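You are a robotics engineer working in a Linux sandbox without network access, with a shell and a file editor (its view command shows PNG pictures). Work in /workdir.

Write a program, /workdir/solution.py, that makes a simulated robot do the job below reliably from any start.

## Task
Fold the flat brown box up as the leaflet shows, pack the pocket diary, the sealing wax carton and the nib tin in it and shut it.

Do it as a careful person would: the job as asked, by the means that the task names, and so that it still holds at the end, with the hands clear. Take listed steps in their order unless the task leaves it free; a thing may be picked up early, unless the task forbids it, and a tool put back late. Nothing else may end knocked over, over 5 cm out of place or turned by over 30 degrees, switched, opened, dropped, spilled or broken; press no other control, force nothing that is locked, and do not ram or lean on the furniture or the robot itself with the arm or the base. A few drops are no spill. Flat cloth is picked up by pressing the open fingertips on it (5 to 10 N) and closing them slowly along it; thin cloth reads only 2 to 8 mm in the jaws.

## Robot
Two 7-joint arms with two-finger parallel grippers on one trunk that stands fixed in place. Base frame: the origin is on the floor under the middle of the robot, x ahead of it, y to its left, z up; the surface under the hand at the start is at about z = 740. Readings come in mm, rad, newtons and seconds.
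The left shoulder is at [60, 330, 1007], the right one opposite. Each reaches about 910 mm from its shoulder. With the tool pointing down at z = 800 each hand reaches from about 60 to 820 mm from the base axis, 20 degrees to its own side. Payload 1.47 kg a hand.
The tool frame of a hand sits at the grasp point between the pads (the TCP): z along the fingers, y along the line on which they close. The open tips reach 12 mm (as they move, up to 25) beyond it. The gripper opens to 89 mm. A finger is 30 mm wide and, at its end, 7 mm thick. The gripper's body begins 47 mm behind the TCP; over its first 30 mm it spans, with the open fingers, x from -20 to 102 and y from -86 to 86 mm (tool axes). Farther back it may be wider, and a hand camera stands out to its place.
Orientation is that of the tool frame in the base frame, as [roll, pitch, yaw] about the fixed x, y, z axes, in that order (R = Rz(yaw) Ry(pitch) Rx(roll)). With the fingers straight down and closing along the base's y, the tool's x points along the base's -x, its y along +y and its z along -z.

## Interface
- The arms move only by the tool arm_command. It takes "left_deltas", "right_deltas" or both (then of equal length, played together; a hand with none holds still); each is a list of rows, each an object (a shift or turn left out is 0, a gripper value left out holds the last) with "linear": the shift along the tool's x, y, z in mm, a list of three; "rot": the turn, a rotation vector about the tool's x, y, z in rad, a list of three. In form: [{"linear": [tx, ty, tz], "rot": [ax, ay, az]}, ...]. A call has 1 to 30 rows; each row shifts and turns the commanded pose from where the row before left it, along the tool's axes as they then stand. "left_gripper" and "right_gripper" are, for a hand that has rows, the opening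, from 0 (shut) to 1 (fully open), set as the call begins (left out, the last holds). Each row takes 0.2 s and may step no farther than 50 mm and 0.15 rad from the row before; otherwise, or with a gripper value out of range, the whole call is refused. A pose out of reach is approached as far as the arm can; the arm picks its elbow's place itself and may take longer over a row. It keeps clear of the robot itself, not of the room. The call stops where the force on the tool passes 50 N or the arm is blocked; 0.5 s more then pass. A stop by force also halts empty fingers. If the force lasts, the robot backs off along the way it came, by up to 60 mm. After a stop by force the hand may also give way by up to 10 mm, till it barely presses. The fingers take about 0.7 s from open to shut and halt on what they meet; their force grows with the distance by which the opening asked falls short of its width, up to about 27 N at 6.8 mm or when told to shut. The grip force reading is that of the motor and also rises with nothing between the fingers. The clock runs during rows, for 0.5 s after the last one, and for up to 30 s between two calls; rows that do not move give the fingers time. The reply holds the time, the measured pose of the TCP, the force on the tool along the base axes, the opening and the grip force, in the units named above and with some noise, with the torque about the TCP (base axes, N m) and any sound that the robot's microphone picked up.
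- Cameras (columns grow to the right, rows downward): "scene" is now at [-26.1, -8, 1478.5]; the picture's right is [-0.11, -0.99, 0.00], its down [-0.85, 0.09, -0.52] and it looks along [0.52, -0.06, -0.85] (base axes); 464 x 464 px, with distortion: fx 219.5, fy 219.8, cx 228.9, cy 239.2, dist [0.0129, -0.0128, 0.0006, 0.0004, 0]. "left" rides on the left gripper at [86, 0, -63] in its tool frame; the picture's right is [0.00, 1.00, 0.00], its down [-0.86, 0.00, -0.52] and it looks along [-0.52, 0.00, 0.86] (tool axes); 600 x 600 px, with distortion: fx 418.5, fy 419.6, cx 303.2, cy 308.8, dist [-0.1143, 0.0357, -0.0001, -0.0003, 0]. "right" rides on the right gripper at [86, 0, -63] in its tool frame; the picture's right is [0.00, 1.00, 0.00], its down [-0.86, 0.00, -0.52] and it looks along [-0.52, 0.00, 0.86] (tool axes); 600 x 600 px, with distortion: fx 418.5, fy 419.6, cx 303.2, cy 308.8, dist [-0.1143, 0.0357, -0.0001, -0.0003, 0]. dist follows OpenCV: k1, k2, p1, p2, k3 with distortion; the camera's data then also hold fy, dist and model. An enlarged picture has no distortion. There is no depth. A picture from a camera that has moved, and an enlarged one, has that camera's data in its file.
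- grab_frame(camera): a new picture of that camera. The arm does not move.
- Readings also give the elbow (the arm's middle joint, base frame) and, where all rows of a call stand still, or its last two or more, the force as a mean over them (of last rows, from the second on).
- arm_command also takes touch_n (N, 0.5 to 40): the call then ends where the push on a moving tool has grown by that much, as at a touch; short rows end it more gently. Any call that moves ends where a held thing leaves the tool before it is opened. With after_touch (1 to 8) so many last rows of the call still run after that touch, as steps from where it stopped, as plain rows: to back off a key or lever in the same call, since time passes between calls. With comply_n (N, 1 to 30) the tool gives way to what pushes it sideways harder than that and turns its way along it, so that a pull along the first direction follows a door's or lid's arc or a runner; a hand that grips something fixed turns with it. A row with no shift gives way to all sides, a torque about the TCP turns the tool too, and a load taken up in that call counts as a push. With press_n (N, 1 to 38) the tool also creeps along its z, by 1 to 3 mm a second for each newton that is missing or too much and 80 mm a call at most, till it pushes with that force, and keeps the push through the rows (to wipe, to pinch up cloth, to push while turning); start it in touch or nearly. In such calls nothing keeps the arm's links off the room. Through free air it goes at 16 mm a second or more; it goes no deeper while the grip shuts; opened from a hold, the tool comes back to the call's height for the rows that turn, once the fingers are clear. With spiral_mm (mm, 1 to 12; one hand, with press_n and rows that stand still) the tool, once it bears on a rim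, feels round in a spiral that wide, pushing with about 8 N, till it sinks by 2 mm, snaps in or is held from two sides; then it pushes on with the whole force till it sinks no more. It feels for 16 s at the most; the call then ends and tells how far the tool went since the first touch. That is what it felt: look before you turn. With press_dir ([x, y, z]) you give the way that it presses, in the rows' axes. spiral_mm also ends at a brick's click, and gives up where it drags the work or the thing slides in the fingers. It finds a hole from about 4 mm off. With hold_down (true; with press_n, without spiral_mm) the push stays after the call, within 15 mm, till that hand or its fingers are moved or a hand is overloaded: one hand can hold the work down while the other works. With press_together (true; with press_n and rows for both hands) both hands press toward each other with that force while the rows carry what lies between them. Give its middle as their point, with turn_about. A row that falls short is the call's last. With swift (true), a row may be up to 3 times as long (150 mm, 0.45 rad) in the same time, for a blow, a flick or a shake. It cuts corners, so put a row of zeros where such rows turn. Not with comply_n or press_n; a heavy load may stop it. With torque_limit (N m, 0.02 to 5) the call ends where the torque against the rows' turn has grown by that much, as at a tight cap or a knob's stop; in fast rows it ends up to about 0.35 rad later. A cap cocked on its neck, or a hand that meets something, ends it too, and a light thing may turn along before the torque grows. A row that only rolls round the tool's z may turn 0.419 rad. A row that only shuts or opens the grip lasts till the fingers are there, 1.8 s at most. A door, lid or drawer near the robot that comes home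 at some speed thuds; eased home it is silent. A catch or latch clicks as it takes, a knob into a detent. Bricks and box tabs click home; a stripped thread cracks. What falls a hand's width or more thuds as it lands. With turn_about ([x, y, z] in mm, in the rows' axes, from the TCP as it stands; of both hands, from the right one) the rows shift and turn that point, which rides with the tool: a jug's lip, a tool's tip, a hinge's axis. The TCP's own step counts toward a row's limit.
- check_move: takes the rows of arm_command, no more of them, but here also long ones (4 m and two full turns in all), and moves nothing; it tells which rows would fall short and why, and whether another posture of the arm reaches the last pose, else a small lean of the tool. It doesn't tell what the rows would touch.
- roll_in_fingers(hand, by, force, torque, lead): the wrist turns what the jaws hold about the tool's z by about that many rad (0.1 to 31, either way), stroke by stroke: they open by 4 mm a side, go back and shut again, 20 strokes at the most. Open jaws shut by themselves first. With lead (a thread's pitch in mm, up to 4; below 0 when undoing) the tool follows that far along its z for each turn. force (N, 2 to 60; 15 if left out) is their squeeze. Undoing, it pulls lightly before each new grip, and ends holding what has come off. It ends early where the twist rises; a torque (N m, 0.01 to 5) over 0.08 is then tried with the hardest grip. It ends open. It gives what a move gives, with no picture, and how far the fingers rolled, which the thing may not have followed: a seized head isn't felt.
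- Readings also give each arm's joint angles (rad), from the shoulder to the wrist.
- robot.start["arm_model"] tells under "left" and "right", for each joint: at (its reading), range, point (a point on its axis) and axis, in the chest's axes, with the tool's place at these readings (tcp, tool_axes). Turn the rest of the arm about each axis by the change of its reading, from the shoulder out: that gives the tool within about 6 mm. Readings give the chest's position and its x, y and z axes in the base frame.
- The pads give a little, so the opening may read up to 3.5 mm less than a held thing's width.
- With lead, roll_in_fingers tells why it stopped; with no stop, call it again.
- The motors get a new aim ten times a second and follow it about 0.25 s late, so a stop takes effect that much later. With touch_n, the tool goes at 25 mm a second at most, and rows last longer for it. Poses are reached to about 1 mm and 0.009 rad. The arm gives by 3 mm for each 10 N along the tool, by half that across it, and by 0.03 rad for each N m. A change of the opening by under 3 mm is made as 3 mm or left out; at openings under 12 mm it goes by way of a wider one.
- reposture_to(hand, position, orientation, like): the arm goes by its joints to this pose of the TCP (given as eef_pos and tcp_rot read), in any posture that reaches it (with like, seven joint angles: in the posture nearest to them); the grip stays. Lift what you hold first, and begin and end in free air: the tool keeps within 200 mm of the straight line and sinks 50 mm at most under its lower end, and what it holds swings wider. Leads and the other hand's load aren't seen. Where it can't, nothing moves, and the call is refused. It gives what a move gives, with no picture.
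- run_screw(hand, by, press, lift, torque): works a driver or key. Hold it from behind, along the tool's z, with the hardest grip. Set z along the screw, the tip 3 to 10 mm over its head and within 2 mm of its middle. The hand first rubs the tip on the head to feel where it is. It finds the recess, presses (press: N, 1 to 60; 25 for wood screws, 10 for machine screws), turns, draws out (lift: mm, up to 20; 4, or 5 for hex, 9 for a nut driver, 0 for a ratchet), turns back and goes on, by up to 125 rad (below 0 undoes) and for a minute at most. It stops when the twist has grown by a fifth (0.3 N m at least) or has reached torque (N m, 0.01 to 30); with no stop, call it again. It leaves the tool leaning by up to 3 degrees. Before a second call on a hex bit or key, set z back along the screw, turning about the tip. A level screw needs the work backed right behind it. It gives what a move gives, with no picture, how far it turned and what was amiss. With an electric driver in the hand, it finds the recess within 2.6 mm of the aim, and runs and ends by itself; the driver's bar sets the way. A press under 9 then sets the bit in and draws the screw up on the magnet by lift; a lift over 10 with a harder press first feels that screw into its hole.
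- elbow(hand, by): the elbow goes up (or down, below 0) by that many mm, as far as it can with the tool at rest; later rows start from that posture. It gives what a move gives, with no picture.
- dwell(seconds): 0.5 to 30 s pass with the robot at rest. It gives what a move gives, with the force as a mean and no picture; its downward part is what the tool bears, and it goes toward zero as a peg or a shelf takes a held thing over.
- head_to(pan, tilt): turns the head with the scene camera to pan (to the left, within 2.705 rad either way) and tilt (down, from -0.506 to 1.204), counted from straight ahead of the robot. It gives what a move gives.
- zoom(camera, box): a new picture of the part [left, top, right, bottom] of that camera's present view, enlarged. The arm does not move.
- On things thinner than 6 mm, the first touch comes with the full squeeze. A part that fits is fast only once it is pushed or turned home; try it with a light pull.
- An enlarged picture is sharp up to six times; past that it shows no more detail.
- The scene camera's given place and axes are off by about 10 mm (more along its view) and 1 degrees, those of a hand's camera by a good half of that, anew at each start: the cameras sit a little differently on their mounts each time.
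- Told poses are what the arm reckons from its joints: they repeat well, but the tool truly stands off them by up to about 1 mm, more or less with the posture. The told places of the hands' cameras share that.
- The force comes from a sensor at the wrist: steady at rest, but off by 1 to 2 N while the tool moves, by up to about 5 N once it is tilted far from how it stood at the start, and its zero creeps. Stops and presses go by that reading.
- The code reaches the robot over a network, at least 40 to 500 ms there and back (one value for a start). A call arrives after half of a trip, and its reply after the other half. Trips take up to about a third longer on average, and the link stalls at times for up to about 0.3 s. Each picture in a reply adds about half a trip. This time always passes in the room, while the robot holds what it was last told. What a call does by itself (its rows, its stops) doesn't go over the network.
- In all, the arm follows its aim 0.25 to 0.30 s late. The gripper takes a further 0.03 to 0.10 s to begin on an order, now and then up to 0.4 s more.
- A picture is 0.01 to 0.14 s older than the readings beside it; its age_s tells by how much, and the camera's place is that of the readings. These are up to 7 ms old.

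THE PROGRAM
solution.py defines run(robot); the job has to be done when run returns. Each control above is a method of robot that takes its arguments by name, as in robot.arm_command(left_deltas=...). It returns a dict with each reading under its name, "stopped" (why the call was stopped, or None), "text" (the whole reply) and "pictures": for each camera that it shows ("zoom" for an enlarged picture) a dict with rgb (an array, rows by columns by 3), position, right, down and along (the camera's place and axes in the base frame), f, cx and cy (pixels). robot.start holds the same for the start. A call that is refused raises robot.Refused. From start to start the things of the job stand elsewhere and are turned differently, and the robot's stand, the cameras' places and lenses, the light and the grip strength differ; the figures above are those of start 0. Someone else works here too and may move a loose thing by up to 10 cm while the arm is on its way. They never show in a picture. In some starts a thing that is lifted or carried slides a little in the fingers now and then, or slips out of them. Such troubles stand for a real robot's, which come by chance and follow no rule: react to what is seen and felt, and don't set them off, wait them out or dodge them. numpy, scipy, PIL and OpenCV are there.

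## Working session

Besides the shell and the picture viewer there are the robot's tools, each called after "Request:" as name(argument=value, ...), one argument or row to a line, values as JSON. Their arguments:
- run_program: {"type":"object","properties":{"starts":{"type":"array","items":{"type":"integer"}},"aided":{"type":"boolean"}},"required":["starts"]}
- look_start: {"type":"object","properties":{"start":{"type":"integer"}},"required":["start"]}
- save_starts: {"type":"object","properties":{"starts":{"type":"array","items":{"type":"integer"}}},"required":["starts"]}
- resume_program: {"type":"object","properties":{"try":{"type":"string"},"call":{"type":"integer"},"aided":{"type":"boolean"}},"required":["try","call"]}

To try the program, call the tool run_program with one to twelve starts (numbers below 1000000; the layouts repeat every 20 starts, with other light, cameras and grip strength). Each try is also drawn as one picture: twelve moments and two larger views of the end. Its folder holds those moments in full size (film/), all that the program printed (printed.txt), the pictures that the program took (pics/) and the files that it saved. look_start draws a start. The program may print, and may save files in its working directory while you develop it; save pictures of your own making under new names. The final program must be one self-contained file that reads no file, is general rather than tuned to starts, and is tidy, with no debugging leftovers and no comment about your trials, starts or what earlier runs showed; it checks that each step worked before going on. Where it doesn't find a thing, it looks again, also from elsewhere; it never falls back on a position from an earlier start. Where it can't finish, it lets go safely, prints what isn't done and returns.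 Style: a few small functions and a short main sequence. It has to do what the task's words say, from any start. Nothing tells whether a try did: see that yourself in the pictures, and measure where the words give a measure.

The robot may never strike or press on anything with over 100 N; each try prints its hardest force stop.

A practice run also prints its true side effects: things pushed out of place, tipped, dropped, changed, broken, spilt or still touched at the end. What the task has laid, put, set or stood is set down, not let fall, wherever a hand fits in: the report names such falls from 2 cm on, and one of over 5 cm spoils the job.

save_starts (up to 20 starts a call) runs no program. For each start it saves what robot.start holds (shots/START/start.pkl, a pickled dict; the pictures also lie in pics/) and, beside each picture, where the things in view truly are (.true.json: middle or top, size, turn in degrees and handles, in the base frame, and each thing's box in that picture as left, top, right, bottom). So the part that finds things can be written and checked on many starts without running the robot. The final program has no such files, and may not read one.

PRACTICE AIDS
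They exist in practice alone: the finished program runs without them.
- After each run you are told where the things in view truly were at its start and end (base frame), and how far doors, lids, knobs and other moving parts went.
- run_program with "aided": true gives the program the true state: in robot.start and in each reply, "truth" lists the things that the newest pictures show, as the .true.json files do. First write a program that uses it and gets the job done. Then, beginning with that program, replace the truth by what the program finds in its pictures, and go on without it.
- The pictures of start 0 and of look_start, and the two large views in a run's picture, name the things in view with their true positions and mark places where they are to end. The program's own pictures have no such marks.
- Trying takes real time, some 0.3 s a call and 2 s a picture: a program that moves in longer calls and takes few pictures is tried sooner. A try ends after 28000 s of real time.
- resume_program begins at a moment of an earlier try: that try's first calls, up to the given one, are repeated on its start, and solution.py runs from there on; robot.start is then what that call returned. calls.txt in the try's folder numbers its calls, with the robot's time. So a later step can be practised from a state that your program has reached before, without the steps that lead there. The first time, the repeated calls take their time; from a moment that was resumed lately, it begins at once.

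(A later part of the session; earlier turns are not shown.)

```bash
cd /workdir && cat p1_head.py p2_arms.py
```

```text
"""Folds the flat mailer box, packs the three things in it and shuts it.

Box frame: origin on the table under the middle of the box's floor, X away from the
robot, Y toward the front wall, z up. A hand's pose is [x, y, z, yaw, lean_x, lean_y]:
the place of its shut fingertips, the heading of the tool's x, and how far the wrist
leans out of the vertical toward x and y. Lengths are in mm and angles in degrees.
"""
from collections import namedtuple
from contextlib import suppress
from itertools import product

import cv2
import numpy as np
from scipy.optimize import least_squares
from scipy.spatial.transform import Rotation

TABLE = 740.0
TIP = 24.4                      # from the TCP to the end of the shut fingers
OPEN = 88.8
LEFT, RIGHT = "left", "right"
NEAR, FAR = -1, 1
SIDE = {NEAR: "near", FAR: "far"}
ALONG = {LEFT: 360, RIGHT: 0}   # yaws at which the jaws close along the box's Y
ACROSS = {LEFT: 270, RIGHT: 90}  # and along its X
PARK = {LEFT: np.array([540., 60, 1020, 360, 0, 0]), RIGHT: np.array([560., -260, 1030, 0, 0, 0])}
ELBOW_OUT = {LEFT: [-0.44, 0.6, 1.35, 1.47, -0.59, 1.53, 0.89], RIGHT: [-1.09, 0.56, 1.6, 1.66, -0.56, 1.51, 0.55]}
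BEST_REACH = (420, -150)
LEFT_SHOULDER = np.array([60, 330])
ATTEMPTS = 4

THING_TOP = 21
# name: (length, width, its place in the box, how strongly a view's hue shows its colour, where 1 will do)
THINGS = {
    "pocket diary": (78, 52, (-27, -46), lambda red, yellow: (red - yellow) / 0.45),
    "sealing wax carton": (90, 30, (-26, 52), lambda red, yellow: (yellow - red) / 0.2 * (red < -0.1)),
    "nib tin": (56, 36, (44, 0), lambda red, yellow: (yellow - red) / 0.3 * (red > -0.05)),
}
SMALLEST = "nib tin"


class Trouble(Exception):
    """A step did not go as it should."""


def sind(angle):
    return np.sin(np.radians(angle))


def cosd(angle):
    return np.cos(np.radians(angle))


def turn(axis, angle):
    return Rotation.from_rotvec(np.multiply(axis, angle), degrees=True).as_matrix()


def spin(angle):
    return turn((0, 0, 1), angle)


def attitude(yaw, lean_x, lean_y):
    return turn((-lean_y, lean_x, 0), 1) @ spin(yaw) @ np.diag([1., -1, -1])


def setback(width):
    """How far the fingertips stand back, at an opening, from where they are when shut."""
    return 54.3 - np.sqrt(55 ** 2 - (width / 2 - 8.9) ** 2)


def shifted(pose, x=0, y=0, z=0):
    return pose + [x, y, z, 0, 0, 0]


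def sweep(start, end, step):
    """Values from start to end, both included, at most a step apart."""
    return np.linspace(start, end, int(np.ceil(abs(end - start) / step)) + 1)


# ---------------------------------------------------------------- arms

class Arms:
    """Moves the hands through poses, keeping track of what each was last told."""

    def __init__(self, robot):
        self.robot, self.last, self.held = robot, robot.start, {}
        self.aim = {hand: self.pose(hand, PARK[hand][3]) for hand in PARK}

    def pose(self, hand, near_yaw):
        axes = Rotation.from_euler("xyz", self.last[hand + "_tcp_rot"]).as_matrix()
        out = -axes[:2, 2]
        lean = out / max(np.hypot(*out), 1e-9) * np.degrees(np.arctan2(np.hypot(*out), -axes[2, 2]))
        heading = turn((lean[1], -lean[0], 0), 1) @ axes[:, 0]
        yaw = np.degrees(np.arctan2(heading[1], heading[0]))
        yaw += 360 * round((near_yaw - yaw) / 360)
        return np.r_[self.last[hand + "_eef_pos"] + TIP * axes[:, 2], yaw, lean]

    def width(self, hand):
        return self.last[hand + "_width"]

    def force(self, hand):
        return np.array(self.last[hand + "_wrist_force"])

    @staticmethod
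    def divide(start, path, step):
        poses = []
        for a, b in zip([start, *path], path):
            d = b - a
            count = int(max(np.linalg.norm(d[:3]) / step, (abs(d[3]) + np.hypot(*d[4:])) / 7.5) - 1e-6) + 1
            poses += list(np.linspace(a, b, count + 1)[1:])
        return poses

    @staticmethod
    def row(a, b):
        was, now = attitude(*a[3:]), attitude(*b[3:])
        shift = b[:3] - a[:3] - TIP * (now[:, 2] - was[:, 2])
        return {"linear": (was.T @ shift).tolist(), "rot": Rotation.from_matrix(was.T @ now).as_rotvec().tolist()}

    def settle(self, hand, poses, stopped):
        """Notes where the next rows begin: at the last pose, unless the hand was stopped or has fallen short of it."""
        pose = self.pose(hand, poses[len(poses) // 2][3])
        off = abs(poses[-1] - pose)
        arrived = off[3:].max() < 2.5 and off[:3].max() < (25 if np.linalg.norm(self.force(hand)) > 2.5 else 7)
        self.aim[hand] = poses[-1] if arrived and not stopped else pose
        return off[:3].max()

    def play(self, paths, widths, step=40, **options):
        """Runs each hand's path, all at once; tells whether a touch ended it."""
        todo = {hand: self.divide(self.aim[hand], path, step) for hand, path in paths.items()}
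        grips = {hand + "_gripper": w / OPEN for hand, w in widths.items() if w is not None}
        self.held = {hand: width for hand, width in self.held.items() if widths.get(hand) is None}
        count = max(map(len, todo.values()))
        todo = {hand: poses + poses[-1:] * (count - len(poses)) for hand, poses in todo.items()}
        for first in range(0, count, 30):
            part = {hand: [self.aim[hand], *poses[first:first + 30]] for hand, poses in todo.items()}
            rows = {hand + "_deltas": list(map(self.row, poses, poses[1:])) for hand, poses in part.items()}
            self.last = self.robot.arm_command(**rows, **grips, **options)
            why = self.last["stopped"]
            short = max(self.settle(hand, poses, why or "press_n" in options) for hand, poses in part.items())
            if any(self.width(hand) < width / 2 for hand, width in self.held.items()):
                raise Trouble("what was held has slipped out of the fingers")
            if why and "held thing" in why:
                done = first + (int(why.split()[3].strip(":")) if "in row" in why else 30) - 1
                return self.play({h: p[min(done, count - 1):] for h, p in todo.items()}, widths, step, **options)
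            if why and "touch_n" in options and "changed by as much" in why:
                return True
            if why or short > 40:
                raise Trouble(why or "an arm does not get where it should")
        return False

    def move(self, hand, *path, width=None, step=40, **options):
        return self.play({hand: path}, {hand: width}, step, **options)

    def grip(self, hand, width):
        self.move(hand, self.aim[hand], self.aim[hand], width=width)

    def grasp(self, hand, least=1, most=6):
        """Shuts the jaws on something of a known thickness, by default one layer of card."""
        self.grip(hand, 0)
        self.held[hand] = self.width(hand)
        if not least < self.width(hand) < most:
            raise Trouble(f"the {hand} jaws read {self.width(hand)} mm, not {least} to {most}")

    def wait(self, seconds):
        self.last = self.robot.dwell(seconds=seconds)

    def touch(self, hand, pose, newtons=3):
        """Comes down on whatever is at the pose."""
        self.move(hand, shifted(pose, z=12), step=15)
        if not self.move(hand, shifted(pose, z=-12), step=2, touch_n=newtons):
            raise Trouble(f"the {hand} hand touched nothing")

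    def pin(self, hand, pose, newtons):
        """Holds the work down at the pose until that hand moves again."""
        self.touch(hand, pose)
        for push in [newtons] if newtons <= 20 else [0.6 * newtons, newtons]:
            down = -attitude(*self.aim[hand][3:])[2]
            self.move(hand, *[self.aim[hand]] * 4, press_n=push, hold_down=True, press_dir=down.tolist())

    def lift(self, hand, x=0, y=0, z=60):
        """Eases off what the hand presses on, then rises."""
        self.move(hand, shifted(self.aim[hand], 0.3 * x, 0.3 * y, 21), step=3)
        self.move(hand, shifted(self.aim[hand], 0.7 * x, 0.7 * y, z - 21))

    def let_go(self):
        """Sets down or releases whatever is held, and draws the hands back."""
        for hand in list(self.held):
            del self.held[hand]
            if self.width(hand) > 12:
                self.move(hand, np.r_[self.aim[hand][:2], TABLE, self.aim[hand][3:]], step=3, touch_n=3)
            self.grip(hand, min(self.width(hand) + 16, OPEN))
        for hand in PARK:
            if self.aim[hand][2] < TABLE + 250:
                back = shifted(self.aim[hand], *-80 * attitude(*self.aim[hand][3:])[:, 2])
                with suppress(Trouble):
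                    self.move(hand, back, shifted(back, z=50), step=10)

    def park(self, hands=(RIGHT, LEFT)):
        """Raises the hands to where their cameras overlook the table, elbows out."""
        self.play({hand: [shifted(self.aim[hand], z=max(TABLE + 140 - self.aim[hand][2], 0))] for hand in hands}, {})
        with suppress(Trouble):     # what a straight move leaves undone, the change of posture makes up for
            self.play({hand: [PARK[hand]] for hand in hands}, {hand: 0 for hand in hands})
        for hand in hands:
            if np.abs(np.subtract(self.last[hand + "_joint angles"], ELBOW_OUT[hand])).max() > 0.15:
                self.repose(hand)
            self.aim[hand] = self.pose(hand, PARK[hand][3])

    def repose(self, hand):
        axes = attitude(*PARK[hand][3:])
        with suppress(self.robot.Refused):
            self.last = self.robot.reposture_to(
                hand=hand, position=(PARK[hand][:3] - TIP * axes[:, 2]).tolist(),
                orientation=Rotation.from_matrix(axes).as_euler("xyz").tolist(), like=ELBOW_OUT[hand])
            self.aim[hand] = PARK[hand]
```

```bash
cd /workdir && cat p3_eyes.py
```

```text
# ---------------------------------------------------------------- the box's shape

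def mirrored(*half):
    return [*half, *[(-x, y) for x, y in half[::-1]]]


def pair(name, parent, way, crease, *outline):
    return {f"{SIDE[s]} {name}": (parent.format(SIDE[s]), (s * way[0], way[1]), crease, [(s * x, y) for x, y in outline])
            for s in SIDE}


# name: (the panel it hangs on, the way it lies from its crease, that crease's place, its outline in the flat blank)
PANELS = {
    "front wall": ("floor", (0, 1), 96.5, mirrored((93.5, 95), (93.5, 141))),
    "wall top": ("front wall", (0, 1), 139.5, mirrored((90, 139.5), (90, 146.5))),
    "inner wall": ("wall top", (0, 1), 146.5,
                   mirrored((89.5, 146.5), (86.5, 189.5), (70, 189.5), (68, 192.5), (35, 192.5), (33, 189.5))),
    "back wall": ("floor", (0, -1), 96.5, mirrored((92.5, -95), (92.5, -141.5))),
    "lid": ("back wall", (0, -1), 140, mirrored((88, -140), (88, -324.5))),
    "flap": ("lid", (0, -1), 323, mirrored((82, -323), (71, -358))),
    **pair("wing", "lid", (1, 0), 87, (87, -144), (100, -151), (113, -166), (122.5, -183), (122.5, -303), (87, -318)),
    **pair("side", "floor", (1, 0), 91.5, (90, -94), (135.5, -94), (135.5, 94), (90, 94)),
    **pair("front ear", "{} side", (0, 1), 93.3, (96, 93), (133.5, 93), (133.5, 133), (124, 151), (96, 151)),
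    **pair("back ear", "{} side", (0, -1), 93.3, (96, -93), (133.5, -93), (133.5, -123), (123.5, -143.5), (96, -143.5)),
}


def dotted(outline):
    """Dots along an outline, on the card's lower face and on its upper one."""
    dots = [dot for a, b in zip(outline, np.roll(outline, -1, 0))
            for dot in np.linspace(a, b, int(np.hypot(*(b - a)) / 5) + 1, endpoint=False)]
    return np.array([[(*dot, z) for z in (0, 3)] for dot in dots])


RIMS = [dotted(mirrored((91.5, -96.5), (91.5, 96.5))), *[dotted(panel[3]) for panel in PANELS.values()]]


def shape(state):
    """The panels' rims in the base frame, for a state: x, y, yaw and the angle of each crease."""
    frames = {"floor": (spin(state[2]), np.array([*state[:2], TABLE]))}
    for (name, (parent, (x, y), crease, _)), angle in zip(PANELS.items(), state[3:]):
        axes, origin = frames[parent]
        hinge, bend = np.array([x * crease, y * crease, 1.5]), turn((y, -x, 0), angle)
        frames[name] = axes @ bend, origin + axes @ (hinge - bend @ hinge)
    return [rim @ axes.T + origin for rim, (axes, origin) in zip(RIMS, frames.values())]


# ---------------------------------------------------------------- pictures

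def sample(image, pixels):
    return cv2.remap(image, np.float32(pixels), None, cv2.INTER_LINEAR)


def level(z, cell, x=(100, 900), y=(-800, 700)):
    """A grid of points on a level plane."""
    x, y = np.mgrid[x[0]:x[1]:cell, y[0]:y[1]:cell]
    return np.dstack([x, y, np.full(x.shape, z)])


def blobs(mask, grid):
    """The middle, length, width and heading of each patch of a mask that lies on a grid."""
    for rim in cv2.findContours(np.uint8(mask), cv2.RETR_EXTERNAL, cv2.CHAIN_APPROX_SIMPLE)[0]:
        middle, size, heading = cv2.minAreaRect(np.float32(grid[rim[:, 0, 1], rim[:, 0, 0], :2]))
        yield np.array(middle), max(size), min(size), heading + 90 * (size[1] > size[0])


def table_hue(hues):
    """The table's hue in a camera, from pixels that mostly show table or card: the two differ by a known step."""
    def matches(warmth):
        as_table = hues - np.outer(hues.sum(1) > warmth + 0.15, (0.135, 0.17))
        return as_table[abs(as_table.sum(1) - warmth) < 0.06]

    best = max(np.arange(0.1, 0.6, 0.02), key=lambda warmth: len(matches(warmth)) * (1 - abs(warmth - 0.34)))
    return np.float32(np.median(matches(best), axis=0))


class Camera:
    """How a camera truly sits (a shift and a tilt, with how large they may be), and the table's colour in it."""

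    def __init__(self, slack):
        self.mount, self.slack, self.table = np.zeros(6), np.repeat([slack, slack / 10], 3), None


class View:
    """A picture without its distortion. `hue` holds log(R/G) and log(G/B) less the table's;
    `card` is 1 on card, -1 on the table and 0 on anything else."""

    def __init__(self, picture, camera):
        self.camera, self.position = camera, np.array(picture["position"])
        self.axes = np.array([picture["right"], picture["down"], picture["along"]])
        self.focal = np.array([picture["f"], picture.get("fy", picture["f"])])
        self.centre = np.array([picture["cx"], picture["cy"]])
        self.grain = 1.15 * (self.position[2] - TABLE) / picture["f"]
        lens = np.c_[np.diag([*self.focal, 0])[:, :2], [*self.centre, 1]]
        rgb = cv2.undistort(np.float32(picture["rgb"]), lens, np.array(picture.get("dist", np.zeros(5)), float))
        red, self.light, blue = np.moveaxis(cv2.GaussianBlur(rgb, (0, 0), 0.7) + 4, 2, 0)
        hue = np.log(np.dstack([red / self.light, self.light / blue]))
        if camera.table is None:
            pixels = self.project(level(TABLE, 5, (300, 700), (-400, 300)))
            light = sample(self.light * (red < 250), pixels)
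            camera.table = table_hue(sample(hue, pixels)[light > 0.6 * np.percentile(light, 95)])
        self.hue = hue - camera.table
        warmth, tint = self.hue.sum(2), self.hue[..., 0] - self.hue[..., 1]
        other = (warmth < -0.1) | (warmth > 0.85) | (abs(tint) > 0.3) | (self.light < 60) & (warmth < 0.25)
        other = cv2.morphologyEx(np.uint8(other & (red < 255)), cv2.MORPH_OPEN, np.ones((3, 3)))
        self.card = np.clip((warmth - 0.19) / 0.1, -1, 1) * (1 - other)

    def project(self, points):
        local = (points - self.position) @ (turn(self.camera.mount[3:], 1) @ self.axes).T + self.camera.mount[:3]
        return local[..., :2] / np.maximum(local[..., 2:], 20) * self.focal + self.centre

    def cover(self, rims):
        mask = np.zeros(self.card.shape, np.float32)
        for rim in rims:
            for face in np.int32(16 * self.project(rim)).swapaxes(0, 1):
                cv2.fillPoly(mask, [face.copy()], 1, shift=4)
        return mask

    def edges(self, rims, reach):
        """Pairs the outer edge of the rims with that of the card: the dots, their normals and where they belong."""
        dots = [self.project(rim) for rim in rims]
        along = np.vstack([np.roll(d[:, 0], -1, 0) - np.roll(d[:, 0], 1, 0) for d in dots]).repeat(2, 0)
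        normal = along[:, ::-1] * [1, -1] / (np.hypot(*along.T)[:, None] + 1e-9)
        dots = np.vstack(dots).reshape(-1, 2)
        outward = sample(self.cover(rims), dots[:, None] + normal[:, None] * [[-2], [2]]) @ [1, -1]
        normal *= np.sign(outward)[:, None]
        index = np.arange(len(dots))
        outer = (abs(outward) > 0.8) & (((dots - dots[index ^ 1]) * normal).sum(1) > 0)
        steps = np.arange(-reach - 4, reach + 4.1, 0.25)
        total = sample(self.card, dots[:, None] + normal[:, None] * steps[:, None]).cumsum(1)
        best = total[:, 16:-16].argmax(1) + 16
        found = outer & (total[index, best] - np.maximum(total[index, best - 16], total[index, best + 16]) > 8)
        return found, normal[found], (dots + normal * (steps[best, None] + 0.125))[found]

    def colour(self, name, grid):
        strength = THINGS[name][3](*np.moveaxis(sample(self.hue, self.project(grid)), 2, 0))
        return cv2.medianBlur(np.float32(strength), 3)

    def spot(self, name):
        """The middle and heading of a thing, if a patch of its colour and size shows. Its far edges tell best."""
        size, grid, fits = np.array(THINGS[name][:2]), level(TABLE + THING_TOP, 1), []
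        colour = self.colour(name, grid)
        for least in (0.65, 1, 1.4):
            mask = cv2.morphologyEx(np.uint8(colour > least), cv2.MORPH_CLOSE, np.ones((7, 7)))
            for middle, *seen, heading in blobs(mask, grid):
                axes, extra = spin(heading)[:2, :2], seen - size
                away = (middle - self.position[:2]) @ axes
                flank = 17 * np.maximum(abs(away) - size / 2, 0) / (self.position[2] - TABLE)
                if (extra > [-14, -9]).all() and (extra - flank < 12).all():
                    middle += axes @ (np.clip(2 * away / size, -1, 1) * extra / 2)
                    fits.append((abs(extra - flank).sum() + 6 * abs(least - 1), (*middle, heading)))
        return np.array(min(fits)[1]) if fits else None

    def off_centre(self, name, pose, grip):
        """How far a thing between the fingers lies out toward the hand's camera, by where its colour ends."""
        strip = level(4 + setback(grip.between), 1, (0, 80), (-10, 11)) @ spin(pose[3]).T + pose[:3]
        return np.flatnonzero((self.colour(name, strip) > 1).mean(1) > 0.4).max(initial=-80) - grip.along / 2


# ---------------------------------------------------------------- fitting the shape to pictures

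def overlap(views, state):
    """Square millimetres of card, less those of table, that the shape covers."""
    rims = shape(state)
    return sum(np.vdot(view.card, view.cover(rims)) * view.grain ** 2 for view in views)


def agrees(views, state):
    rims = shape(state)
    return overlap(views, state) > 0.85 * sum(np.vdot(abs(v.card), v.cover(rims)) * v.grain ** 2 for v in views) > 15000


def climb(views, state):
    """Shifts and turns the shape onto the card."""
    best = overlap(views, state)
    for step in (32, 16, 8, 4):
        moves = [sign * step * np.eye(len(state))[k] / (1, 1, 3)[k] for k in range(3) for sign in (1, -1)]
        while max(scores := [overlap(views, state + move) for move in moves]) > best:
            state, best = state + moves[np.argmax(scores)], max(scores)
    return state


def scan(views, state, creases):
    """Tries each of the creases through its range, with a slight liking for the angle it is thought to have."""
    for k in [k for k, name in enumerate(PANELS, 3) if name in creases]:
        tries = [np.r_[state[:k], angle, state[k + 1:]] for angle in (state[k], *range(0, 101, 5))]
        state = max(tries, key=lambda other: overlap(views, other) - 5 * abs(other[k] - state[k]))
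    return state


def refine(views, state, creases=(), cameras=()):
    """Fits the box's place, these creases and these cameras' mounts to the card's edges."""
    guess = np.concatenate([state, np.zeros(6 * len(cameras))])
    slack = np.concatenate([[30, 30, 10], [6 * (name in creases) for name in PANELS], *[c.slack for c in cameras]])

    def apply(change):
        values = guess.copy()
        values[slack > 0] += change * slack[slack > 0]
        for camera, mount in zip(cameras, values[len(state):].reshape(-1, 6)):
            camera.mount = mount
        return values[:len(state)]

    def misfit(change, pairs):
        dots = np.vstack(shape(apply(change))).reshape(-1, 3)
        gaps = [((view.project(dots[found]) - goal) * normal).sum(1) * view.grain
                for view, (found, normal, goal) in zip(views, pairs)]
        return np.r_[np.arcsinh(np.concatenate(gaps) / 0.8) / 3, change]

    change = np.zeros(np.count_nonzero(slack))
    for reach in (20, 20, 8, 4) if cameras else (10, 6, 3):
        pairs = [view.edges(shape(apply(change)), reach) for view in views]
        change = least_squares(misfit, change, args=(pairs,), max_nfev=8).x
    return apply(change)


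class Box:
    """Where the box is and how far each of its creases is folded, as the cameras see it."""

    def __init__(self, robot):
        self.robot, self.wide, self.home = robot, None, None
        self.cameras = {"scene": Camera(10), RIGHT: Camera(6), LEFT: Camera(6)}
        self.state = np.zeros(3 + len(PANELS))

    def fold(self, name):
        return self.state[3 + list(PANELS).index(name)]

    def at(self, x, y, z, yaw=0, lean=(0, 0), width=None):
        """The hand's pose for a point of the box frame; with a width, the tip of the tool's +y pad goes there."""
        axes = spin(self.state[2])
        angles = np.r_[yaw + self.state[2], axes[:2, :2] @ lean]
        pad = [0, 0, 0] if width is None else [0, width / 2, -setback(width)]
        return np.r_[[*self.state[:2], TABLE] + axes @ [x, y, z] - attitude(*angles) @ pad, angles]

    def local(self, point):
        return spin(-self.state[2])[:2, :2] @ (point[:2] - self.state[:2])

    def grab(self, camera):
        return View(self.robot.grab_frame(camera=camera)["pictures"][camera], self.cameras[camera])

    def enlarge(self, point):
        """The scene camera's view of the table about a point."""
        half, size = 300 / self.wide.grain, np.array(self.wide.card.shape[::-1])
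        middle = np.clip(self.wide.project(np.array([*point[:2], TABLE + 30])), half, size - half)
        reply = self.robot.zoom(camera="scene", box=[int(edge) for edge in (*middle - half, *middle + half)])
        return View(reply["pictures"]["zoom"], self.cameras["scene"])

    def views(self):
        return [self.enlarge(self.at(0, -80, 0)), self.grab(RIGHT), self.grab(LEFT)]

    def locate(self):
        """Searches the whole table for the box, turning the head if need be."""
        grid = level(TABLE, 5)
        for pan in (-0.1, -0.45, 0.3):
            self.robot.head_to(pan=pan, tilt=1.0)
            self.wide = self.grab("scene")
            mask = cv2.morphologyEx(np.uint8(sample(self.wide.card, self.wide.project(grid)) > 0.7),
                                    cv2.MORPH_OPEN, np.ones((9, 9)))
            starts = [np.r_[middle + spin(yaw)[:2, :2] @ [0, 70], yaw, self.state[3:]]
                      for middle, long, wide, heading in blobs(mask, grid) if long > 150 and wide > 120
                      for yaw in (np.array([heading - 90, heading + 90]) + 180) % 360 - 180]
            fits = [climb([self.wide], start) for start in starts]
            fits = [fit for fit in fits if self.wide.edges(shape(fit), 3)[0].sum() > 100]
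            if fits:
                self.state = max(fits, key=lambda fit: overlap([self.wide], fit))
                return
        raise Trouble("the box is not to be seen")

    def calibrate(self, more=()):
        """Fits the cameras' mounts along with the box's place."""
        views = [*self.views(), *more]
        self.state = refine(views, climb(views, self.state), cameras=list(self.cameras.values()))

    def look(self, folds=()):
        """Measures the box anew, with the creases that should by now have the given angles."""
        self.state[3:] = [dict(folds).get(name, self.fold(name)) for name in PANELS]
        for again in (False, True):
            if again:
                self.locate()
            views = self.views()
            self.state = climb(views, scan(views, climb(views, self.state), folds))
            self.state = refine(views, self.state, [*folds, *["back wall"] * bool(self.fold("back wall") > 5)])
            if agrees(views, self.state):
                return
        raise Trouble("the box does not look as it should")

    def check_unmoved(self):
        views = self.views()
        now = climb(views, self.state)
        if max(abs(now - self.state) * np.r_[1, 1, 2, 0 * now[3:]]) > 7 and \
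                overlap(views, now) > overlap(views, self.state) + 1500:
            raise Trouble("the box has been moved")

    def work_place(self):
        """The place nearest to the arms' best reach where the table has room for the blank and the fingers."""
        grid, view = level(TABLE, 5), self.wide
        pixels = view.project(grid)
        light, warmth = sample(view.light, pixels), sample(view.hue.sum(2), pixels)
        blank = cv2.dilate(sample(view.cover(shape(self.state)), pixels), np.ones((5, 5))) > 0.5
        taken = ~blank & ((light < 0.62 * np.percentile(light, 85)) | (abs(warmth) > 0.3))
        x, y = abs(np.mgrid[-250:251:5, -250:251:5][0]), np.mgrid[-250:251:5, -250:251:5][1]
        room = (x <= 160) & (abs(y) <= 160) | (x <= 100) & (y <= 205) | (x <= 25) & (y <= 225)
        cost = 30 * cv2.filter2D(np.float32(taken), -1, np.float32(room)) + np.hypot(*(grid[..., :2] - BEST_REACH).T).T
        return grid[np.unravel_index(cost.argmin(), cost.shape)][:2]
```

```bash
cd /workdir && cat p4_steps.py p5_main.py
```

```text
# ---------------------------------------------------------------- folding

def hover(arms, box, left=None, right=None):
    """Brings the hands, each given as (pose, opening), over their poses, and sees that the box is still there."""
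    goals = {hand: goal for hand, goal in ((LEFT, left), (RIGHT, right)) if goal is not None}
    arms.play({hand: [shifted(pose, z=110), shifted(pose, z=70)] for hand, (pose, _) in goals.items()},
              {hand: width for hand, (_, width) in goals.items()})
    box.check_unmoved()


def hold_down(arms, box, hand, pose, newtons):
    arms.pin(hand, pose, newtons)
    box.check_unmoved()


def swing(point, hinge_y, angle):
    """A point of the box frame after a turn about a crease that runs along X on the table."""
    hinge = np.array([0, hinge_y, 1.5])
    return hinge + turn((1, 0, 0), angle) @ (point - hinge)


def slide_blank(arms, box):
    """Draws the blank under both hands to where they can work on it; the hand that goes farther presses harder."""
    fingers = lambda: {LEFT: box.at(0, 140, 8, ALONG[LEFT], (-14, 14)), RIGHT: box.at(0, -230, 3, ALONG[RIGHT])}
    hover(arms, box, **{hand: (pose, 0) for hand, pose in fingers().items()})
    for hand, pose in fingers().items():
        arms.touch(hand, pose)
    stations = []
    for box.state[:3] in np.linspace(box.state[:3], box.home, 25):
        stations.append(fingers())
    travel = {hand: np.linalg.norm(stations[-1][hand][:2] - stations[0][hand][:2]) for hand in PARK}
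    depth = {hand: max(2, most * travel[hand] / max(travel.values())) for hand, most in ((LEFT, 11), (RIGHT, 7))}
    sunk = {hand: arms.aim[hand][2] - stations[0][hand][2] - depth[hand] for hand in PARK}
    arms.play({hand: [shifted(station[hand], z=sunk[hand]) for station in stations] for hand in PARK}, {})
    arms.play({hand: [shifted(arms.aim[hand], z=24)] for hand in PARK}, {}, step=5)


def crease_side(arms, box, side):
    """Pins a side wall and tilts the blank up by its opposite edge, so that the crease gives."""
    holder, lifter = (LEFT, RIGHT) if side == NEAR else (RIGHT, LEFT)
    edge = lambda x, z: box.at(-side * x, -20, z, ACROSS[lifter], (-4 * side, 0), 60)
    pin = box.at(side * 103, -20, 3, ACROSS[holder], (12 * side, 0))
    hover(arms, box, **{holder: (pin, 0), lifter: (edge(146, 0), 60)})
    hold_down(arms, box, holder, pin, 20)
    arms.touch(lifter, edge(146, 0), 2)
    floor = arms.aim[lifter][2] - edge(146, 0)[2] - 1.6
    raised = 55 * sind(box.fold(SIDE[-side] + " side"))
    x = 130 - 0.3 * raised
    arms.move(lifter, edge(x, floor), step=6)
    x -= 0.8 * np.clip(8 + side * arms.force(lifter)[0], -5, 5)
    reach = x + 91.5
    arc = lambda a: edge(reach * cosd(a) - raised * sind(a) - 91.5, floor + reach * sind(a) + raised * (cosd(a) - 1))
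    arms.move(lifter, arc(0), step=6)
    arms.move(lifter, *map(arc, sweep(3, 48, 3)))
    arms.wait(5)
    arms.move(lifter, *map(arc, sweep(45, 15, 3)))
    arms.move(lifter, shifted(arms.aim[lifter], x=-25 * side), step=8)
    arms.move(lifter, shifted(arms.aim[lifter], x=-10 * side, z=30))
    arms.lift(holder)


def fold_side(arms, box, side):
    """Pushes a creased side wall well past upright, so that it springs back to nearly so."""
    holder, pusher = (LEFT, RIGHT) if side == FAR else (RIGHT, LEFT)
    pad = lambda x, z: box.at(side * x, -20, z, ACROSS[pusher], (4 * side, 0), 45)
    pin = box.at(-side * 45, -20, 3, ACROSS[holder], (-22 * side, 0))
    hover(arms, box, **{holder: (pin, 0), pusher: (pad(146, 0), 45)})
    hold_down(arms, box, holder, pin, 22)
    arms.move(pusher, pad(146, 2), step=12)
    arms.move(pusher, pad(126, 2), pad(118, 9), pad(110, 16), pad(100, 22), pad(90, 24), pad(78, 24), pad(64, 19),
              pad(61.5, 13.5), step=4)
    arms.wait(20)
    arms.move(pusher, pad(85, 28), pad(112, 28), pad(115, 80), step=12)
    arms.lift(holder)


def fold_ears(arms, box, end):
    """Swings both ears in at the front (end 1) or at the back (end -1)."""
    holder, pusher = (RIGHT, LEFT) if end > 0 else (LEFT, RIGHT)
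    arc = lambda side, a, z=9, r=37: box.at(side * (95 - r * sind(a)), end * (93.3 + r * cosd(a)), z, ALONG[pusher],
                                            (np.interp(a, (-55, 30), (-8 * side, 0)), 0))
    pin = box.at(0, -end * 55, 1, ALONG[holder])
    hover(arms, box, **{holder: (pin, 50), pusher: (arc(NEAR, -55, r=45), 0)})
    hold_down(arms, box, holder, pin, 14)
    for side in (NEAR, FAR):
        arms.move(pusher, arc(side, -55, 80, 45))
        arms.move(pusher, arc(side, -55, 9, 45), step=12)
        arms.move(pusher, *[arc(side, a) for a in sweep(-40, 126 + 2 * side, 8)])
        arms.wait(1.5)
        arms.move(pusher, *[arc(side, a) for a in sweep(118, 40, 16)], arc(side, 35, 80))
    arms.lift(holder)


def side_grip(box, hand, hinge_y=0, tilt=0):
    """Where a hand holds its side wall. To tilt the box about a crease, the wrist starts out leaning the other way."""
    left = ((-91.5, 20, 26), 53) if hinge_y else ((-91.5, 0, 24), 32)
    point, lean = left if hand == LEFT else ((91.5, -35, 22), -25)
    return box.at(*swing(point, hinge_y, tilt), ACROSS[hand], (0, lean - tilt))


def take_side(arms, box, hand, hinge_y=0):
    arms.move(hand, side_grip(box, hand, hinge_y), step=12)
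    arms.grasp(hand)
    box.check_unmoved()


def leave_side(arms, hand):
    arms.grip(hand, 45)
    arms.move(hand, shifted(arms.aim[hand], z=70))


def drag_box(arms, box):
    """Draws the box back to the work place by a side wall."""
    hover(arms, box, left=(side_grip(box, LEFT), 40))
    take_side(arms, box, LEFT)
    box.state[:3] = box.home
    arms.move(LEFT, side_grip(box, LEFT), step=8)
    leave_side(arms, LEFT)


def crease_front(arms, box):
    """Pins the front wall and tilts the box over it."""
    pin = box.at(0, 108, 3, ALONG[LEFT], (0, 20))
    hover(arms, box, (pin, 0), (side_grip(box, RIGHT), 50))
    hold_down(arms, box, LEFT, pin, 20)
    take_side(arms, box, RIGHT)
    arms.move(RIGHT, *[side_grip(box, RIGHT, 96.5, -a) for a in sweep(0, 48, 4)])
    arms.wait(4)
    arms.move(RIGHT, *[side_grip(box, RIGHT, 96.5, -a) for a in sweep(48, 16, 4)])
    arms.lift(LEFT)
    arms.move(RIGHT, *[side_grip(box, RIGHT, 96.5, -a) for a in sweep(12, 0, 4)])
    leave_side(arms, RIGHT)


def roll_front(arms, box):
    """Raises the front wall, rolls its inner half over the ears and presses the tabs home."""
    pad = lambda y, z, width=0, lean=0: box.at(0, y, z, ALONG[LEFT], (0, lean), width)

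    def ramp(a):
        lean = np.interp(a, (25, 70), (25, 0))
        up = np.interp(a, (14, 45, 90), (14, 22, 25))
        reach = np.interp(a, (14, 22, 60, 90), (96, 91, 92, 96))
        return pad(96.5 + reach * cosd(a) - up * sind(lean) + 13 * cosd(lean),
                   1.5 + reach * sind(a) - up * cosd(lean) - 13 * sind(lean), 0, lean)

    hover(arms, box, right=(side_grip(box, RIGHT), 50))
    take_side(arms, box, RIGHT)
    box.look({"far side": 89})
    hover(arms, box, left=(shifted(ramp(14), y=6), 0))
    arms.move(LEFT, shifted(ramp(14), y=6), step=12)
    arms.move(LEFT, *map(ramp, sweep(14, 90, 8)), step=10)
    arms.move(LEFT, pad(92, 70), pad(83, 64), pad(74, 61, 0, -3), pad(66, 54, 0, -6), pad(60, 45, 0, -10),
              pad(59, 42, 0, -12), step=3)
    for width in (14, 24, 34, 44, 54):
        arms.move(LEFT, pad(59, 42, width, -12), width=width)
    for y, z, width in ((58, 34, 54), (60, 28, 46), (63, 23, 38), (66, 14, 36), (67, 8, 33), (70, 6, 30)):
        arms.move(LEFT, pad(y, z, width), pad(y, z, width), width=width, step=5)
    pinch = lambda z, lean=0: box.at(0, 91, z, ALONG[LEFT], (0, lean))
    for lean in (0, 6, 10, 14):
        arms.move(LEFT, pinch(5, lean), pinch(5, lean), pinch(5), width=0, step=4)
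        arms.wait(3)
        if arms.width(LEFT) < 11:
            break
    if not 6 < arms.width(LEFT) < 11:
        raise Trouble(f"the rolled front wall is {arms.width(LEFT)} mm thick")
    arms.grip(LEFT, 28)
    arms.move(LEFT, pinch(70), step=20)
    arms.grip(LEFT, 0)
    arms.pin(LEFT, pinch(46), 25)
    arms.lift(LEFT)
    leave_side(arms, RIGHT)


def crease_back(arms, box):
    """Pins the back wall and tilts the box over it."""
    pin = box.at(12, -110, 12, ACROSS[RIGHT], (0, -35))
    hover(arms, box, (side_grip(box, LEFT, -96.5), 40), (pin, 0))
    hold_down(arms, box, RIGHT, pin, 20)
    take_side(arms, box, LEFT, -96.5)
    arms.move(LEFT, *[side_grip(box, LEFT, -96.5, a) for a in sweep(0, 60, 4)])
    arms.wait(4)
    arms.move(LEFT, *[side_grip(box, LEFT, -96.5, a) for a in sweep(60, 24, 4)])
    arms.lift(RIGHT, y=-50, z=140)
    arms.move(LEFT, *[side_grip(box, LEFT, -96.5, a) for a in sweep(20, 0, 4)])
    leave_side(arms, LEFT)


def on_lid(box, slope, x, out, off=0, yaw=0, twist=0):
    """A pose with the fingers lying along the open lid, `out` from the back wall's foot and `off` its face."""
    return box.at(*swing((x, -96.5 - out, 1.5 + off), -96.5, -slope), yaw, (0, slope + twist - 90))


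def face_lid(arms, box, x=0):
    """The left hand steadies the box, and the right comes round to the lid's free end."""
    slope = box.fold("back wall")
    hover(arms, box, left=(side_grip(box, LEFT), 40))
    take_side(arms, box, LEFT)
    arms.move(RIGHT, box.at(0, -345, 280, 0, (0, -45)), on_lid(box, slope, x, 290), width=70)
    return slope


def raise_back(arms, box):
    """Swings the lid upright by its flap, which sets the back wall's crease."""
    slope = face_lid(arms, box)
    arms.move(RIGHT, on_lid(box, slope, 0, 233), step=15)
    arms.grasp(RIGHT)
    arms.move(RIGHT, *[on_lid(box, a, 0, 233) for a in sweep(slope, 91, 4)])
    arms.wait(8)
    arms.move(RIGHT, *[on_lid(box, a, 0, 233) for a in sweep(88, 44, 4)])
    arms.grip(RIGHT, 70)
    arms.move(RIGHT, on_lid(box, 44, 0, 290), box.at(0, -310, 280, 0, (0, -45)))
    leave_side(arms, LEFT)


def twist(arms, arc, start, end, back):
    """Grips a flap, turns it about its crease and lets it come back to rest."""
    arms.move(RIGHT, arc(start), step=15)
    arms.grasp(RIGHT)
    arms.move(RIGHT, *map(arc, sweep(start, end, 6)))
    arms.wait(3)
    arms.move(RIGHT, *map(arc, sweep(end, back, 6)))
    arms.grip(RIGHT, 28)


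def crease_lid(arms, box):
    """Bends up the lid's two wings and its flap."""
    slope = face_lid(arms, box)
    for side in (FAR, NEAR):
        wing = lambda a, out=191: on_lid(box, slope, side * (86.5 + 20 * cosd(a)), out, 20 * sind(a), side * a)
        if (start := box.fold(SIDE[side] + " wing")) < 30:
            arms.move(RIGHT, wing(start, 290), width=60)
            twist(arms, wing, start, 78, 42)
            arms.move(RIGHT, wing(42, 290))
    flap = lambda a, out=7: on_lid(box, slope, 0, 226 + out * cosd(a), out * sind(a), 0, a)
    if (start := box.fold("flap")) < 45:
        arms.move(RIGHT, flap(start, 64), width=60)
        twist(arms, flap, start, 110, 60)
        arms.move(RIGHT, flap(60, 70))
    arms.move(RIGHT, box.at(0, -310, 290, 0, (0, -15)))
    leave_side(arms, LEFT)


def fold_wings(arms, box):
    """Presses the lid to the table and lays each wing over, so that it springs back to upright."""
    slope = box.fold("back wall")
    press = lambda a, off: box.at(*swing((0, -181.5, 1.5 + off), -96.5, -a), ALONG[LEFT], (0, 35))
    finger = lambda side, x, z: box.at(side * (x + 16), -250, z, ALONG[RIGHT], (0, -15))
    arms.play({LEFT: [press(slope, 90), press(slope, 45)], RIGHT: [finger(FAR, 125, 230)]}, {})
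    box.check_unmoved()
    arms.move(LEFT, *[press(a, 8) for a in sweep(slope, 7, 4)], step=10)
    arms.pin(LEFT, press(0, 2), 20)
    for side in (FAR, NEAR):
        arms.move(RIGHT, finger(side, 125, 90))
        arms.move(RIGHT, finger(side, 125, 8), step=15)
        arms.move(RIGHT, *[finger(side, 88 + 36 * cosd(a), 36 * sind(a) - 14) for a in sweep(45, 90, 15)],
                  *[finger(side, 86.5 + 27 * cosd(a), 1.5 + 27 * sind(a)) for a in sweep(105, 168, 13)], step=4)
        arms.wait(2)
        arms.move(RIGHT, finger(side, 62, 18), finger(side, 85, 32), finger(side, 100, 40), finger(side, 100, 90), step=10)
    arms.move(RIGHT, finger(NEAR, 100, 240))
    arms.move(LEFT, *[press(a, 8) for a in sweep(4, 40, 4)], step=4)
    arms.move(LEFT, press(40, 60))


def lower_lid(arms, box):
    """Swings the lid over until its wings have entered between the side walls."""
    slope = box.fold("back wall")
    behind = lambda a, off, out, lean: box.at(*swing((0, -96.5 - out, 1.5 + off), -96.5, -a), 0, (0, lean))
    on_top = lambda a, off, out, lean: box.at(0, -96.5 + out * cosd(a) - off * sind(a),
                                              44.5 + out * sind(a) + off * cosd(a), 0, (0, lean))
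    pin = box.at(0, 84, 47, ALONG[LEFT], (0, 54))
    arms.play({LEFT: [shifted(pin, z=70), shifted(pin, z=30)],
               RIGHT: [box.at(0, -375, 280, 0, (0, -30)), box.at(0, -375, 130, 0, (0, -55))]}, {})
    box.check_unmoved()
    hold_down(arms, box, LEFT, pin, 18)
    arms.move(RIGHT, behind(slope, -35, 270, -55), behind(slope, -35, 200, -55))
    arms.move(RIGHT, *[behind(a, -14, 200, np.interp(a, (40, 90), (-55, -30))) for a in sweep(slope, 88, 4)], step=15)
    arms.move(RIGHT, *[on_top(a, np.interp(a, (24, 75, 90), (3, 6, 9)), np.interp(a, (24, 90), (110, 155)),
                              np.interp(a, (24, 90), (-20, -30))) for a in sweep(90, 24, 2)], step=15)
    arms.lift(LEFT, y=70, z=45)


def shut_lid(arms, box):
    """Lowers the lid, hooks its flap in behind the front wall and presses it home."""
    claw = lambda y, z, lean: box.at(0, y, z, ALONG[LEFT], (0, lean), 35)
    stop = lambda y, z: box.at(0, y, z, ALONG[RIGHT], (0, -20))
    lower_lid(arms, box)
    arms.move(LEFT, claw(130, 150, 24), width=35)
    arms.move(LEFT, claw(68, 130, 24), claw(68, 96, 24), step=10)
    arms.move(RIGHT, stop(-40, 130), stop(-135, 80), stop(-125, 32), stop(-107, 32), step=20)
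    box.look({"back wall": 90, "lid": 72, "near back ear": 90, "far back ear": 90})
    arms.move(LEFT, claw(62, 91, 28), claw(56, 86, 33), claw(49, 80, 38), claw(48, 74, 34), claw(49, 69, 30),
              claw(53, 65, 22), claw(56, 60, 14), claw(58, 54, 4), claw(58, 49, -4), claw(58, 46, -9), step=2)
    arms.wait(2)
    arms.lift(LEFT)
    arms.move(RIGHT, stop(-135, 40), stop(-160, 110))


# ---------------------------------------------------------------- packing

# a way to take a thing: the hand's pose and opening, the thing's size along and between the fingers, and their room
Grip = namedtuple("Grip", "pose opening along between room")


def search(arms, box, name):
    """Where a thing lies: looks beside the box, into it, and then from other places."""
    def views():
        yield box.enlarge(box.at(0, 380, 0))
        yield from box.views()
        for x, y in ((0, 220), (-180, 220), (-180, 0)):
            arms.move(LEFT, shifted(PARK[LEFT], x, y, -40), width=OPEN)
            yield box.grab(LEFT)

    for view in views():
        if (place := view.spot(name)) is not None:
            return place
    raise Trouble(f"the {name} is not to be seen")


def push_out(arms, name, place):
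    """Pushes a thing that lies too near the left shoulder to where the hand can stand upright over it."""
    out = (place[:2] - LEFT_SHOULDER) / np.hypot(*(place[:2] - LEFT_SHOULDER))
    behind = abs(out @ spin(place[2])[:2, :2]) @ THINGS[name][:2] / 2 + 12
    finger = lambda middle, z: np.r_[middle - behind * out, TABLE + z, ACROSS[LEFT] + np.degrees(np.arcsin(out[1])), 28 * out]
    start, end = place[:2] - 14 * out, LEFT_SHOULDER + 275 * out
    arms.move(LEFT, finger(end, 150), finger(start, 60), width=0)
    arms.move(LEFT, finger(start, 16), finger(end, 16), step=6)
    arms.move(LEFT, finger(end, 150))
    arms.park([LEFT])


def close_in(arms, box, name):
    """Follows a thing with the hand's camera until two views agree; gives its place and the last view."""
    place = search(arms, box, name)
    if np.hypot(*(place[:2] - LEFT_SHOULDER)) < 255:
        push_out(arms, name, place)
        place = search(arms, box, name)
    for _ in range(ATTEMPTS):
        over = grip_pose(place, 125)
        arms.move(LEFT, shifted(over, *spin(over[3]) @ [30, 0, 0]), width=OPEN)
        view = box.grab(LEFT)
        earlier, place = place, view.spot(name)
        if place is None:
            return earlier, view
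        if np.hypot(*(place - earlier)[:2]) < 8:
            return place, view
    raise Trouble(f"the {name} does not stay in its place")


def grip_pose(place, height, turned=0):
    return np.r_[place[:2], TABLE + height, (place[2] + turned - 250) % 180 + 250, 0, 0]


def finger_room(box, others, pose, opening):
    """How far the open fingers stay from the box's walls and from the other things."""
    tips = [(x, side * (opening / 2 + y)) for x in range(-15, 16, 5) for y in (0, 9) for side in SIDE]
    tips = pose[:2] + tips @ spin(pose[3])[:2, :2].T
    gaps = [abs(max(abs(box.local(tip))) - 93) - 6 for tip in tips]
    for name, place in others.items():
        gaps += list((abs((tips - place[:2]) @ spin(place[2])[:2, :2]) - np.divide(THINGS[name][:2], 2)).max(1))
    return min(gaps)


def choose_grip(box, name, place, view):
    """Prefers to grip a thing by its width and with ample play, as long as the fingers have room."""
    others = {other: spot for other in THINGS if other != name and (spot := view.spot(other)) is not None}
    grips, size = [], THINGS[name][:2]
    for play, turned in product((18, 10), (0, 90)):
        along, between = size[::-1] if turned else size
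        if (opening := between + play) < OPEN:
            pose = grip_pose(place, 9 - setback(between), turned)
            grips.append(Grip(pose, opening, along, between, finger_room(box, others, pose, opening)))
    return max(grips, key=lambda grip: min(grip.room, 3))


def is_packed(box, name, place):
    length, width, goal, _ = THINGS[name]
    reach = abs(spin(place[2] - box.state[2])[:2, :2]) @ [length, width] / 2
    return max(abs(box.local(place)) + reach) < 84 and np.hypot(*(box.local(place) - goal)) < 24


def pick_up(arms, box, name, grip):
    arms.move(LEFT, shifted(grip.pose, z=60), width=grip.opening)
    if arms.move(LEFT, grip.pose, step=5, touch_n=6):
        raise Trouble(f"something is in the way of the fingers at the {name}")
    if abs(box.grab(LEFT).off_centre(name, grip.pose, grip)) > 14:
        raise Trouble(f"the {name} has been moved")
    arms.grasp(LEFT, 12, grip.between + 4)


def carry(arms, box, goal):
    """Takes what the left hand holds over the box's walls to above a pose, no higher than it has to."""
    height = lambda pose: goal[2] + np.interp(max(abs(box.local(pose))), (150, 185), (50, 25))
    arms.move(LEFT, *[np.r_[pose[:2], height(pose), pose[3:]] for pose in np.linspace(arms.aim[LEFT], goal, 16)], step=25)


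def put_in(arms, box, name, grip):
    """Sets the held thing down at its place on the box's floor, allowing for how it sits in the fingers."""
    x, y = THINGS[name][2]
    spot = lambda off: box.at(x - off, max(y, grip.between / 2 - 72), 8 - setback(grip.between), ALONG[LEFT])
    carry(arms, box, spot(0))
    box.check_unmoved()
    if abs(off := box.grab(LEFT).off_centre(name, arms.aim[LEFT], grip)) > 25:
        raise Trouble(f"the {name} has slid in the fingers")
    goal = spot(off - np.clip(off, -6, 6))
    arms.move(LEFT, shifted(goal, z=50))
    arms.move(LEFT, shifted(goal, z=-10), step=3, touch_n=3)
    if arms.aim[LEFT][2] > goal[2] + 12:
        raise Trouble(f"the {name} does not get down to the box's floor")
    arms.grip(LEFT, grip.between + 10)
    arms.move(LEFT, shifted(goal, z=70), step=15)


def pack(arms, box, name):
    """Lays a thing in the box. If the fingers have no room beside it, the smallest thing goes first."""
    arms.move(RIGHT, shifted(PARK[RIGHT], y=-160))
    place, view = close_in(arms, box, name)
    if is_packed(box, name, place):
        return
    grip = choose_grip(box, name, place, view)
    if grip.room < 0 and name != SMALLEST:
        pack(arms, box, SMALLEST)
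        grip = choose_grip(box, name, *close_in(arms, box, name))
    pick_up(arms, box, name, grip)
    try:
        put_in(arms, box, name, grip)
    except Trouble:
        if LEFT in arms.held and arms.width(LEFT) > 12:
            carry(arms, box, grip.pose)
        raise
    arms.park([LEFT])
    if not is_packed(box, name, search(arms, box, name)):
        raise Trouble(f"the {name} does not lie well in the box")


# ---------------------------------------------------------------- the job

def survey(arms, box):
    """Views the blank from more sides, to learn how the cameras truly sit."""
    views = []
    for hand, poses in {RIGHT: [(0, 20, 290, 90), (0, -200, 290, -90)], LEFT: [(60, 150, 130, 360)]}.items():
        for pose in poses:
            arms.move(hand, box.at(*pose))
            views.append(box.grab(hand))
        arms.park([hand])
    box.check_unmoved()
    box.calibrate(views)


def both(name, *angles):
    return {f"{side} {name}": angles for side in SIDE.values()}


# (what is to be done, the step, its arguments, {crease: (the angle it usually leaves, the least that will do)})
PLAN = [
    ("survey the blank", survey, (), {}),
    ("crease the near side", crease_side, (NEAR,), {"near side": (16, 10)}),
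    ("crease the far side", crease_side, (FAR,), {"far side": (16, 10)}),
    ("raise the near side", fold_side, (NEAR,), {"near side": (82, 70)}),
    ("raise the far side", fold_side, (FAR,), {"far side": (82, 70)}),
    ("fold the front ears in", fold_ears, (1,), both("front ear", 87, 70)),
    ("fold the back ears in", fold_ears, (-1,), both("back ear", 87, 70)),
    ("crease the front wall", crease_front, (), {"front wall": (18, 11)}),
    ("roll the front wall over and lock it", roll_front, (), {
        "front wall": (89, 80), "wall top": (86, 70), "inner wall": (93, 75),
        **both("side", 89, 75), **both("front ear", 90, 0)}),
    ("crease the back wall", crease_back, (), {"back wall": (18, 11)}),
    ("raise the back wall", raise_back, (), {"back wall": (33, 24), "lid": (4, -10)}),
    ("crease the lid's wings and flap", crease_lid, (), {**both("wing", 42, 30), "flap": (60, 45)}),
    ("fold the lid's wings in", fold_wings, (), {**both("wing", 93, 78), "back wall": (29, 0), "lid": (0, -10)}),
    *[(f"pack the {name}", pack, (name,), {}) for name in THINGS],
    ("shut the lid", shut_lid, (), {"back wall": (88, 80), "lid": (92, 85), "flap": (87, 0)}),
]


def prepare(arms, box):
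    """Clears the view, finds the blank and picks the place to work in."""
    for hand in (RIGHT, LEFT):
        arms.repose(hand)
    arms.park()
    box.locate()
    box.calibrate()
    box.home = np.r_[box.work_place(), 0]


def bring(arms, box):
    """Puts the box in the work place, unless it is there; the further it is folded, the less room it needs."""
    leeway = 45 if box.fold("wall top") > 45 else 22 if box.fold("near side") > 8 else 15
    for _ in range(ATTEMPTS):
        off = box.state[:3] - box.home
        if max(np.hypot(*off[:2]), 3 * abs(off[2])) < leeway:
            return
        (slide_blank if box.fold("near side") < 60 else drag_box)(arms, box)
        arms.park()
        box.look()


def carry_out(arms, box, step, arguments, folds):
    """Repeats a step until it is seen to have worked."""
    for _ in range(ATTEMPTS):
        try:
            bring(arms, box)
            step(arms, box, *arguments)
            worked = True
        except (Trouble, arms.robot.Refused) as trouble:
            print(f"Letting go and looking again: {trouble}")
            arms.let_go()
            worked = False
        arms.park()
        box.look({name: usual for name, (usual, _) in folds.items()})
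        if all(box.fold(name) > least for name, (_, least) in folds.items()) if folds else worked:
            return
    raise Trouble(f"{ATTEMPTS} attempts failed")


def run(robot):
    arms, box, todo = Arms(robot), Box(robot), list(PLAN)
    try:
        prepare(arms, box)
        while todo:
            carry_out(arms, box, *todo[0][1:])
            del todo[0]
        print("The box is folded, packed and shut.")
    except (Trouble, robot.Refused) as trouble:
        with suppress(Trouble, robot.Refused):
            arms.let_go()
            arms.park()
        print(f"Stopped: {trouble}. Not done: {'; '.join(task for task, *_ in todo)}.")
```

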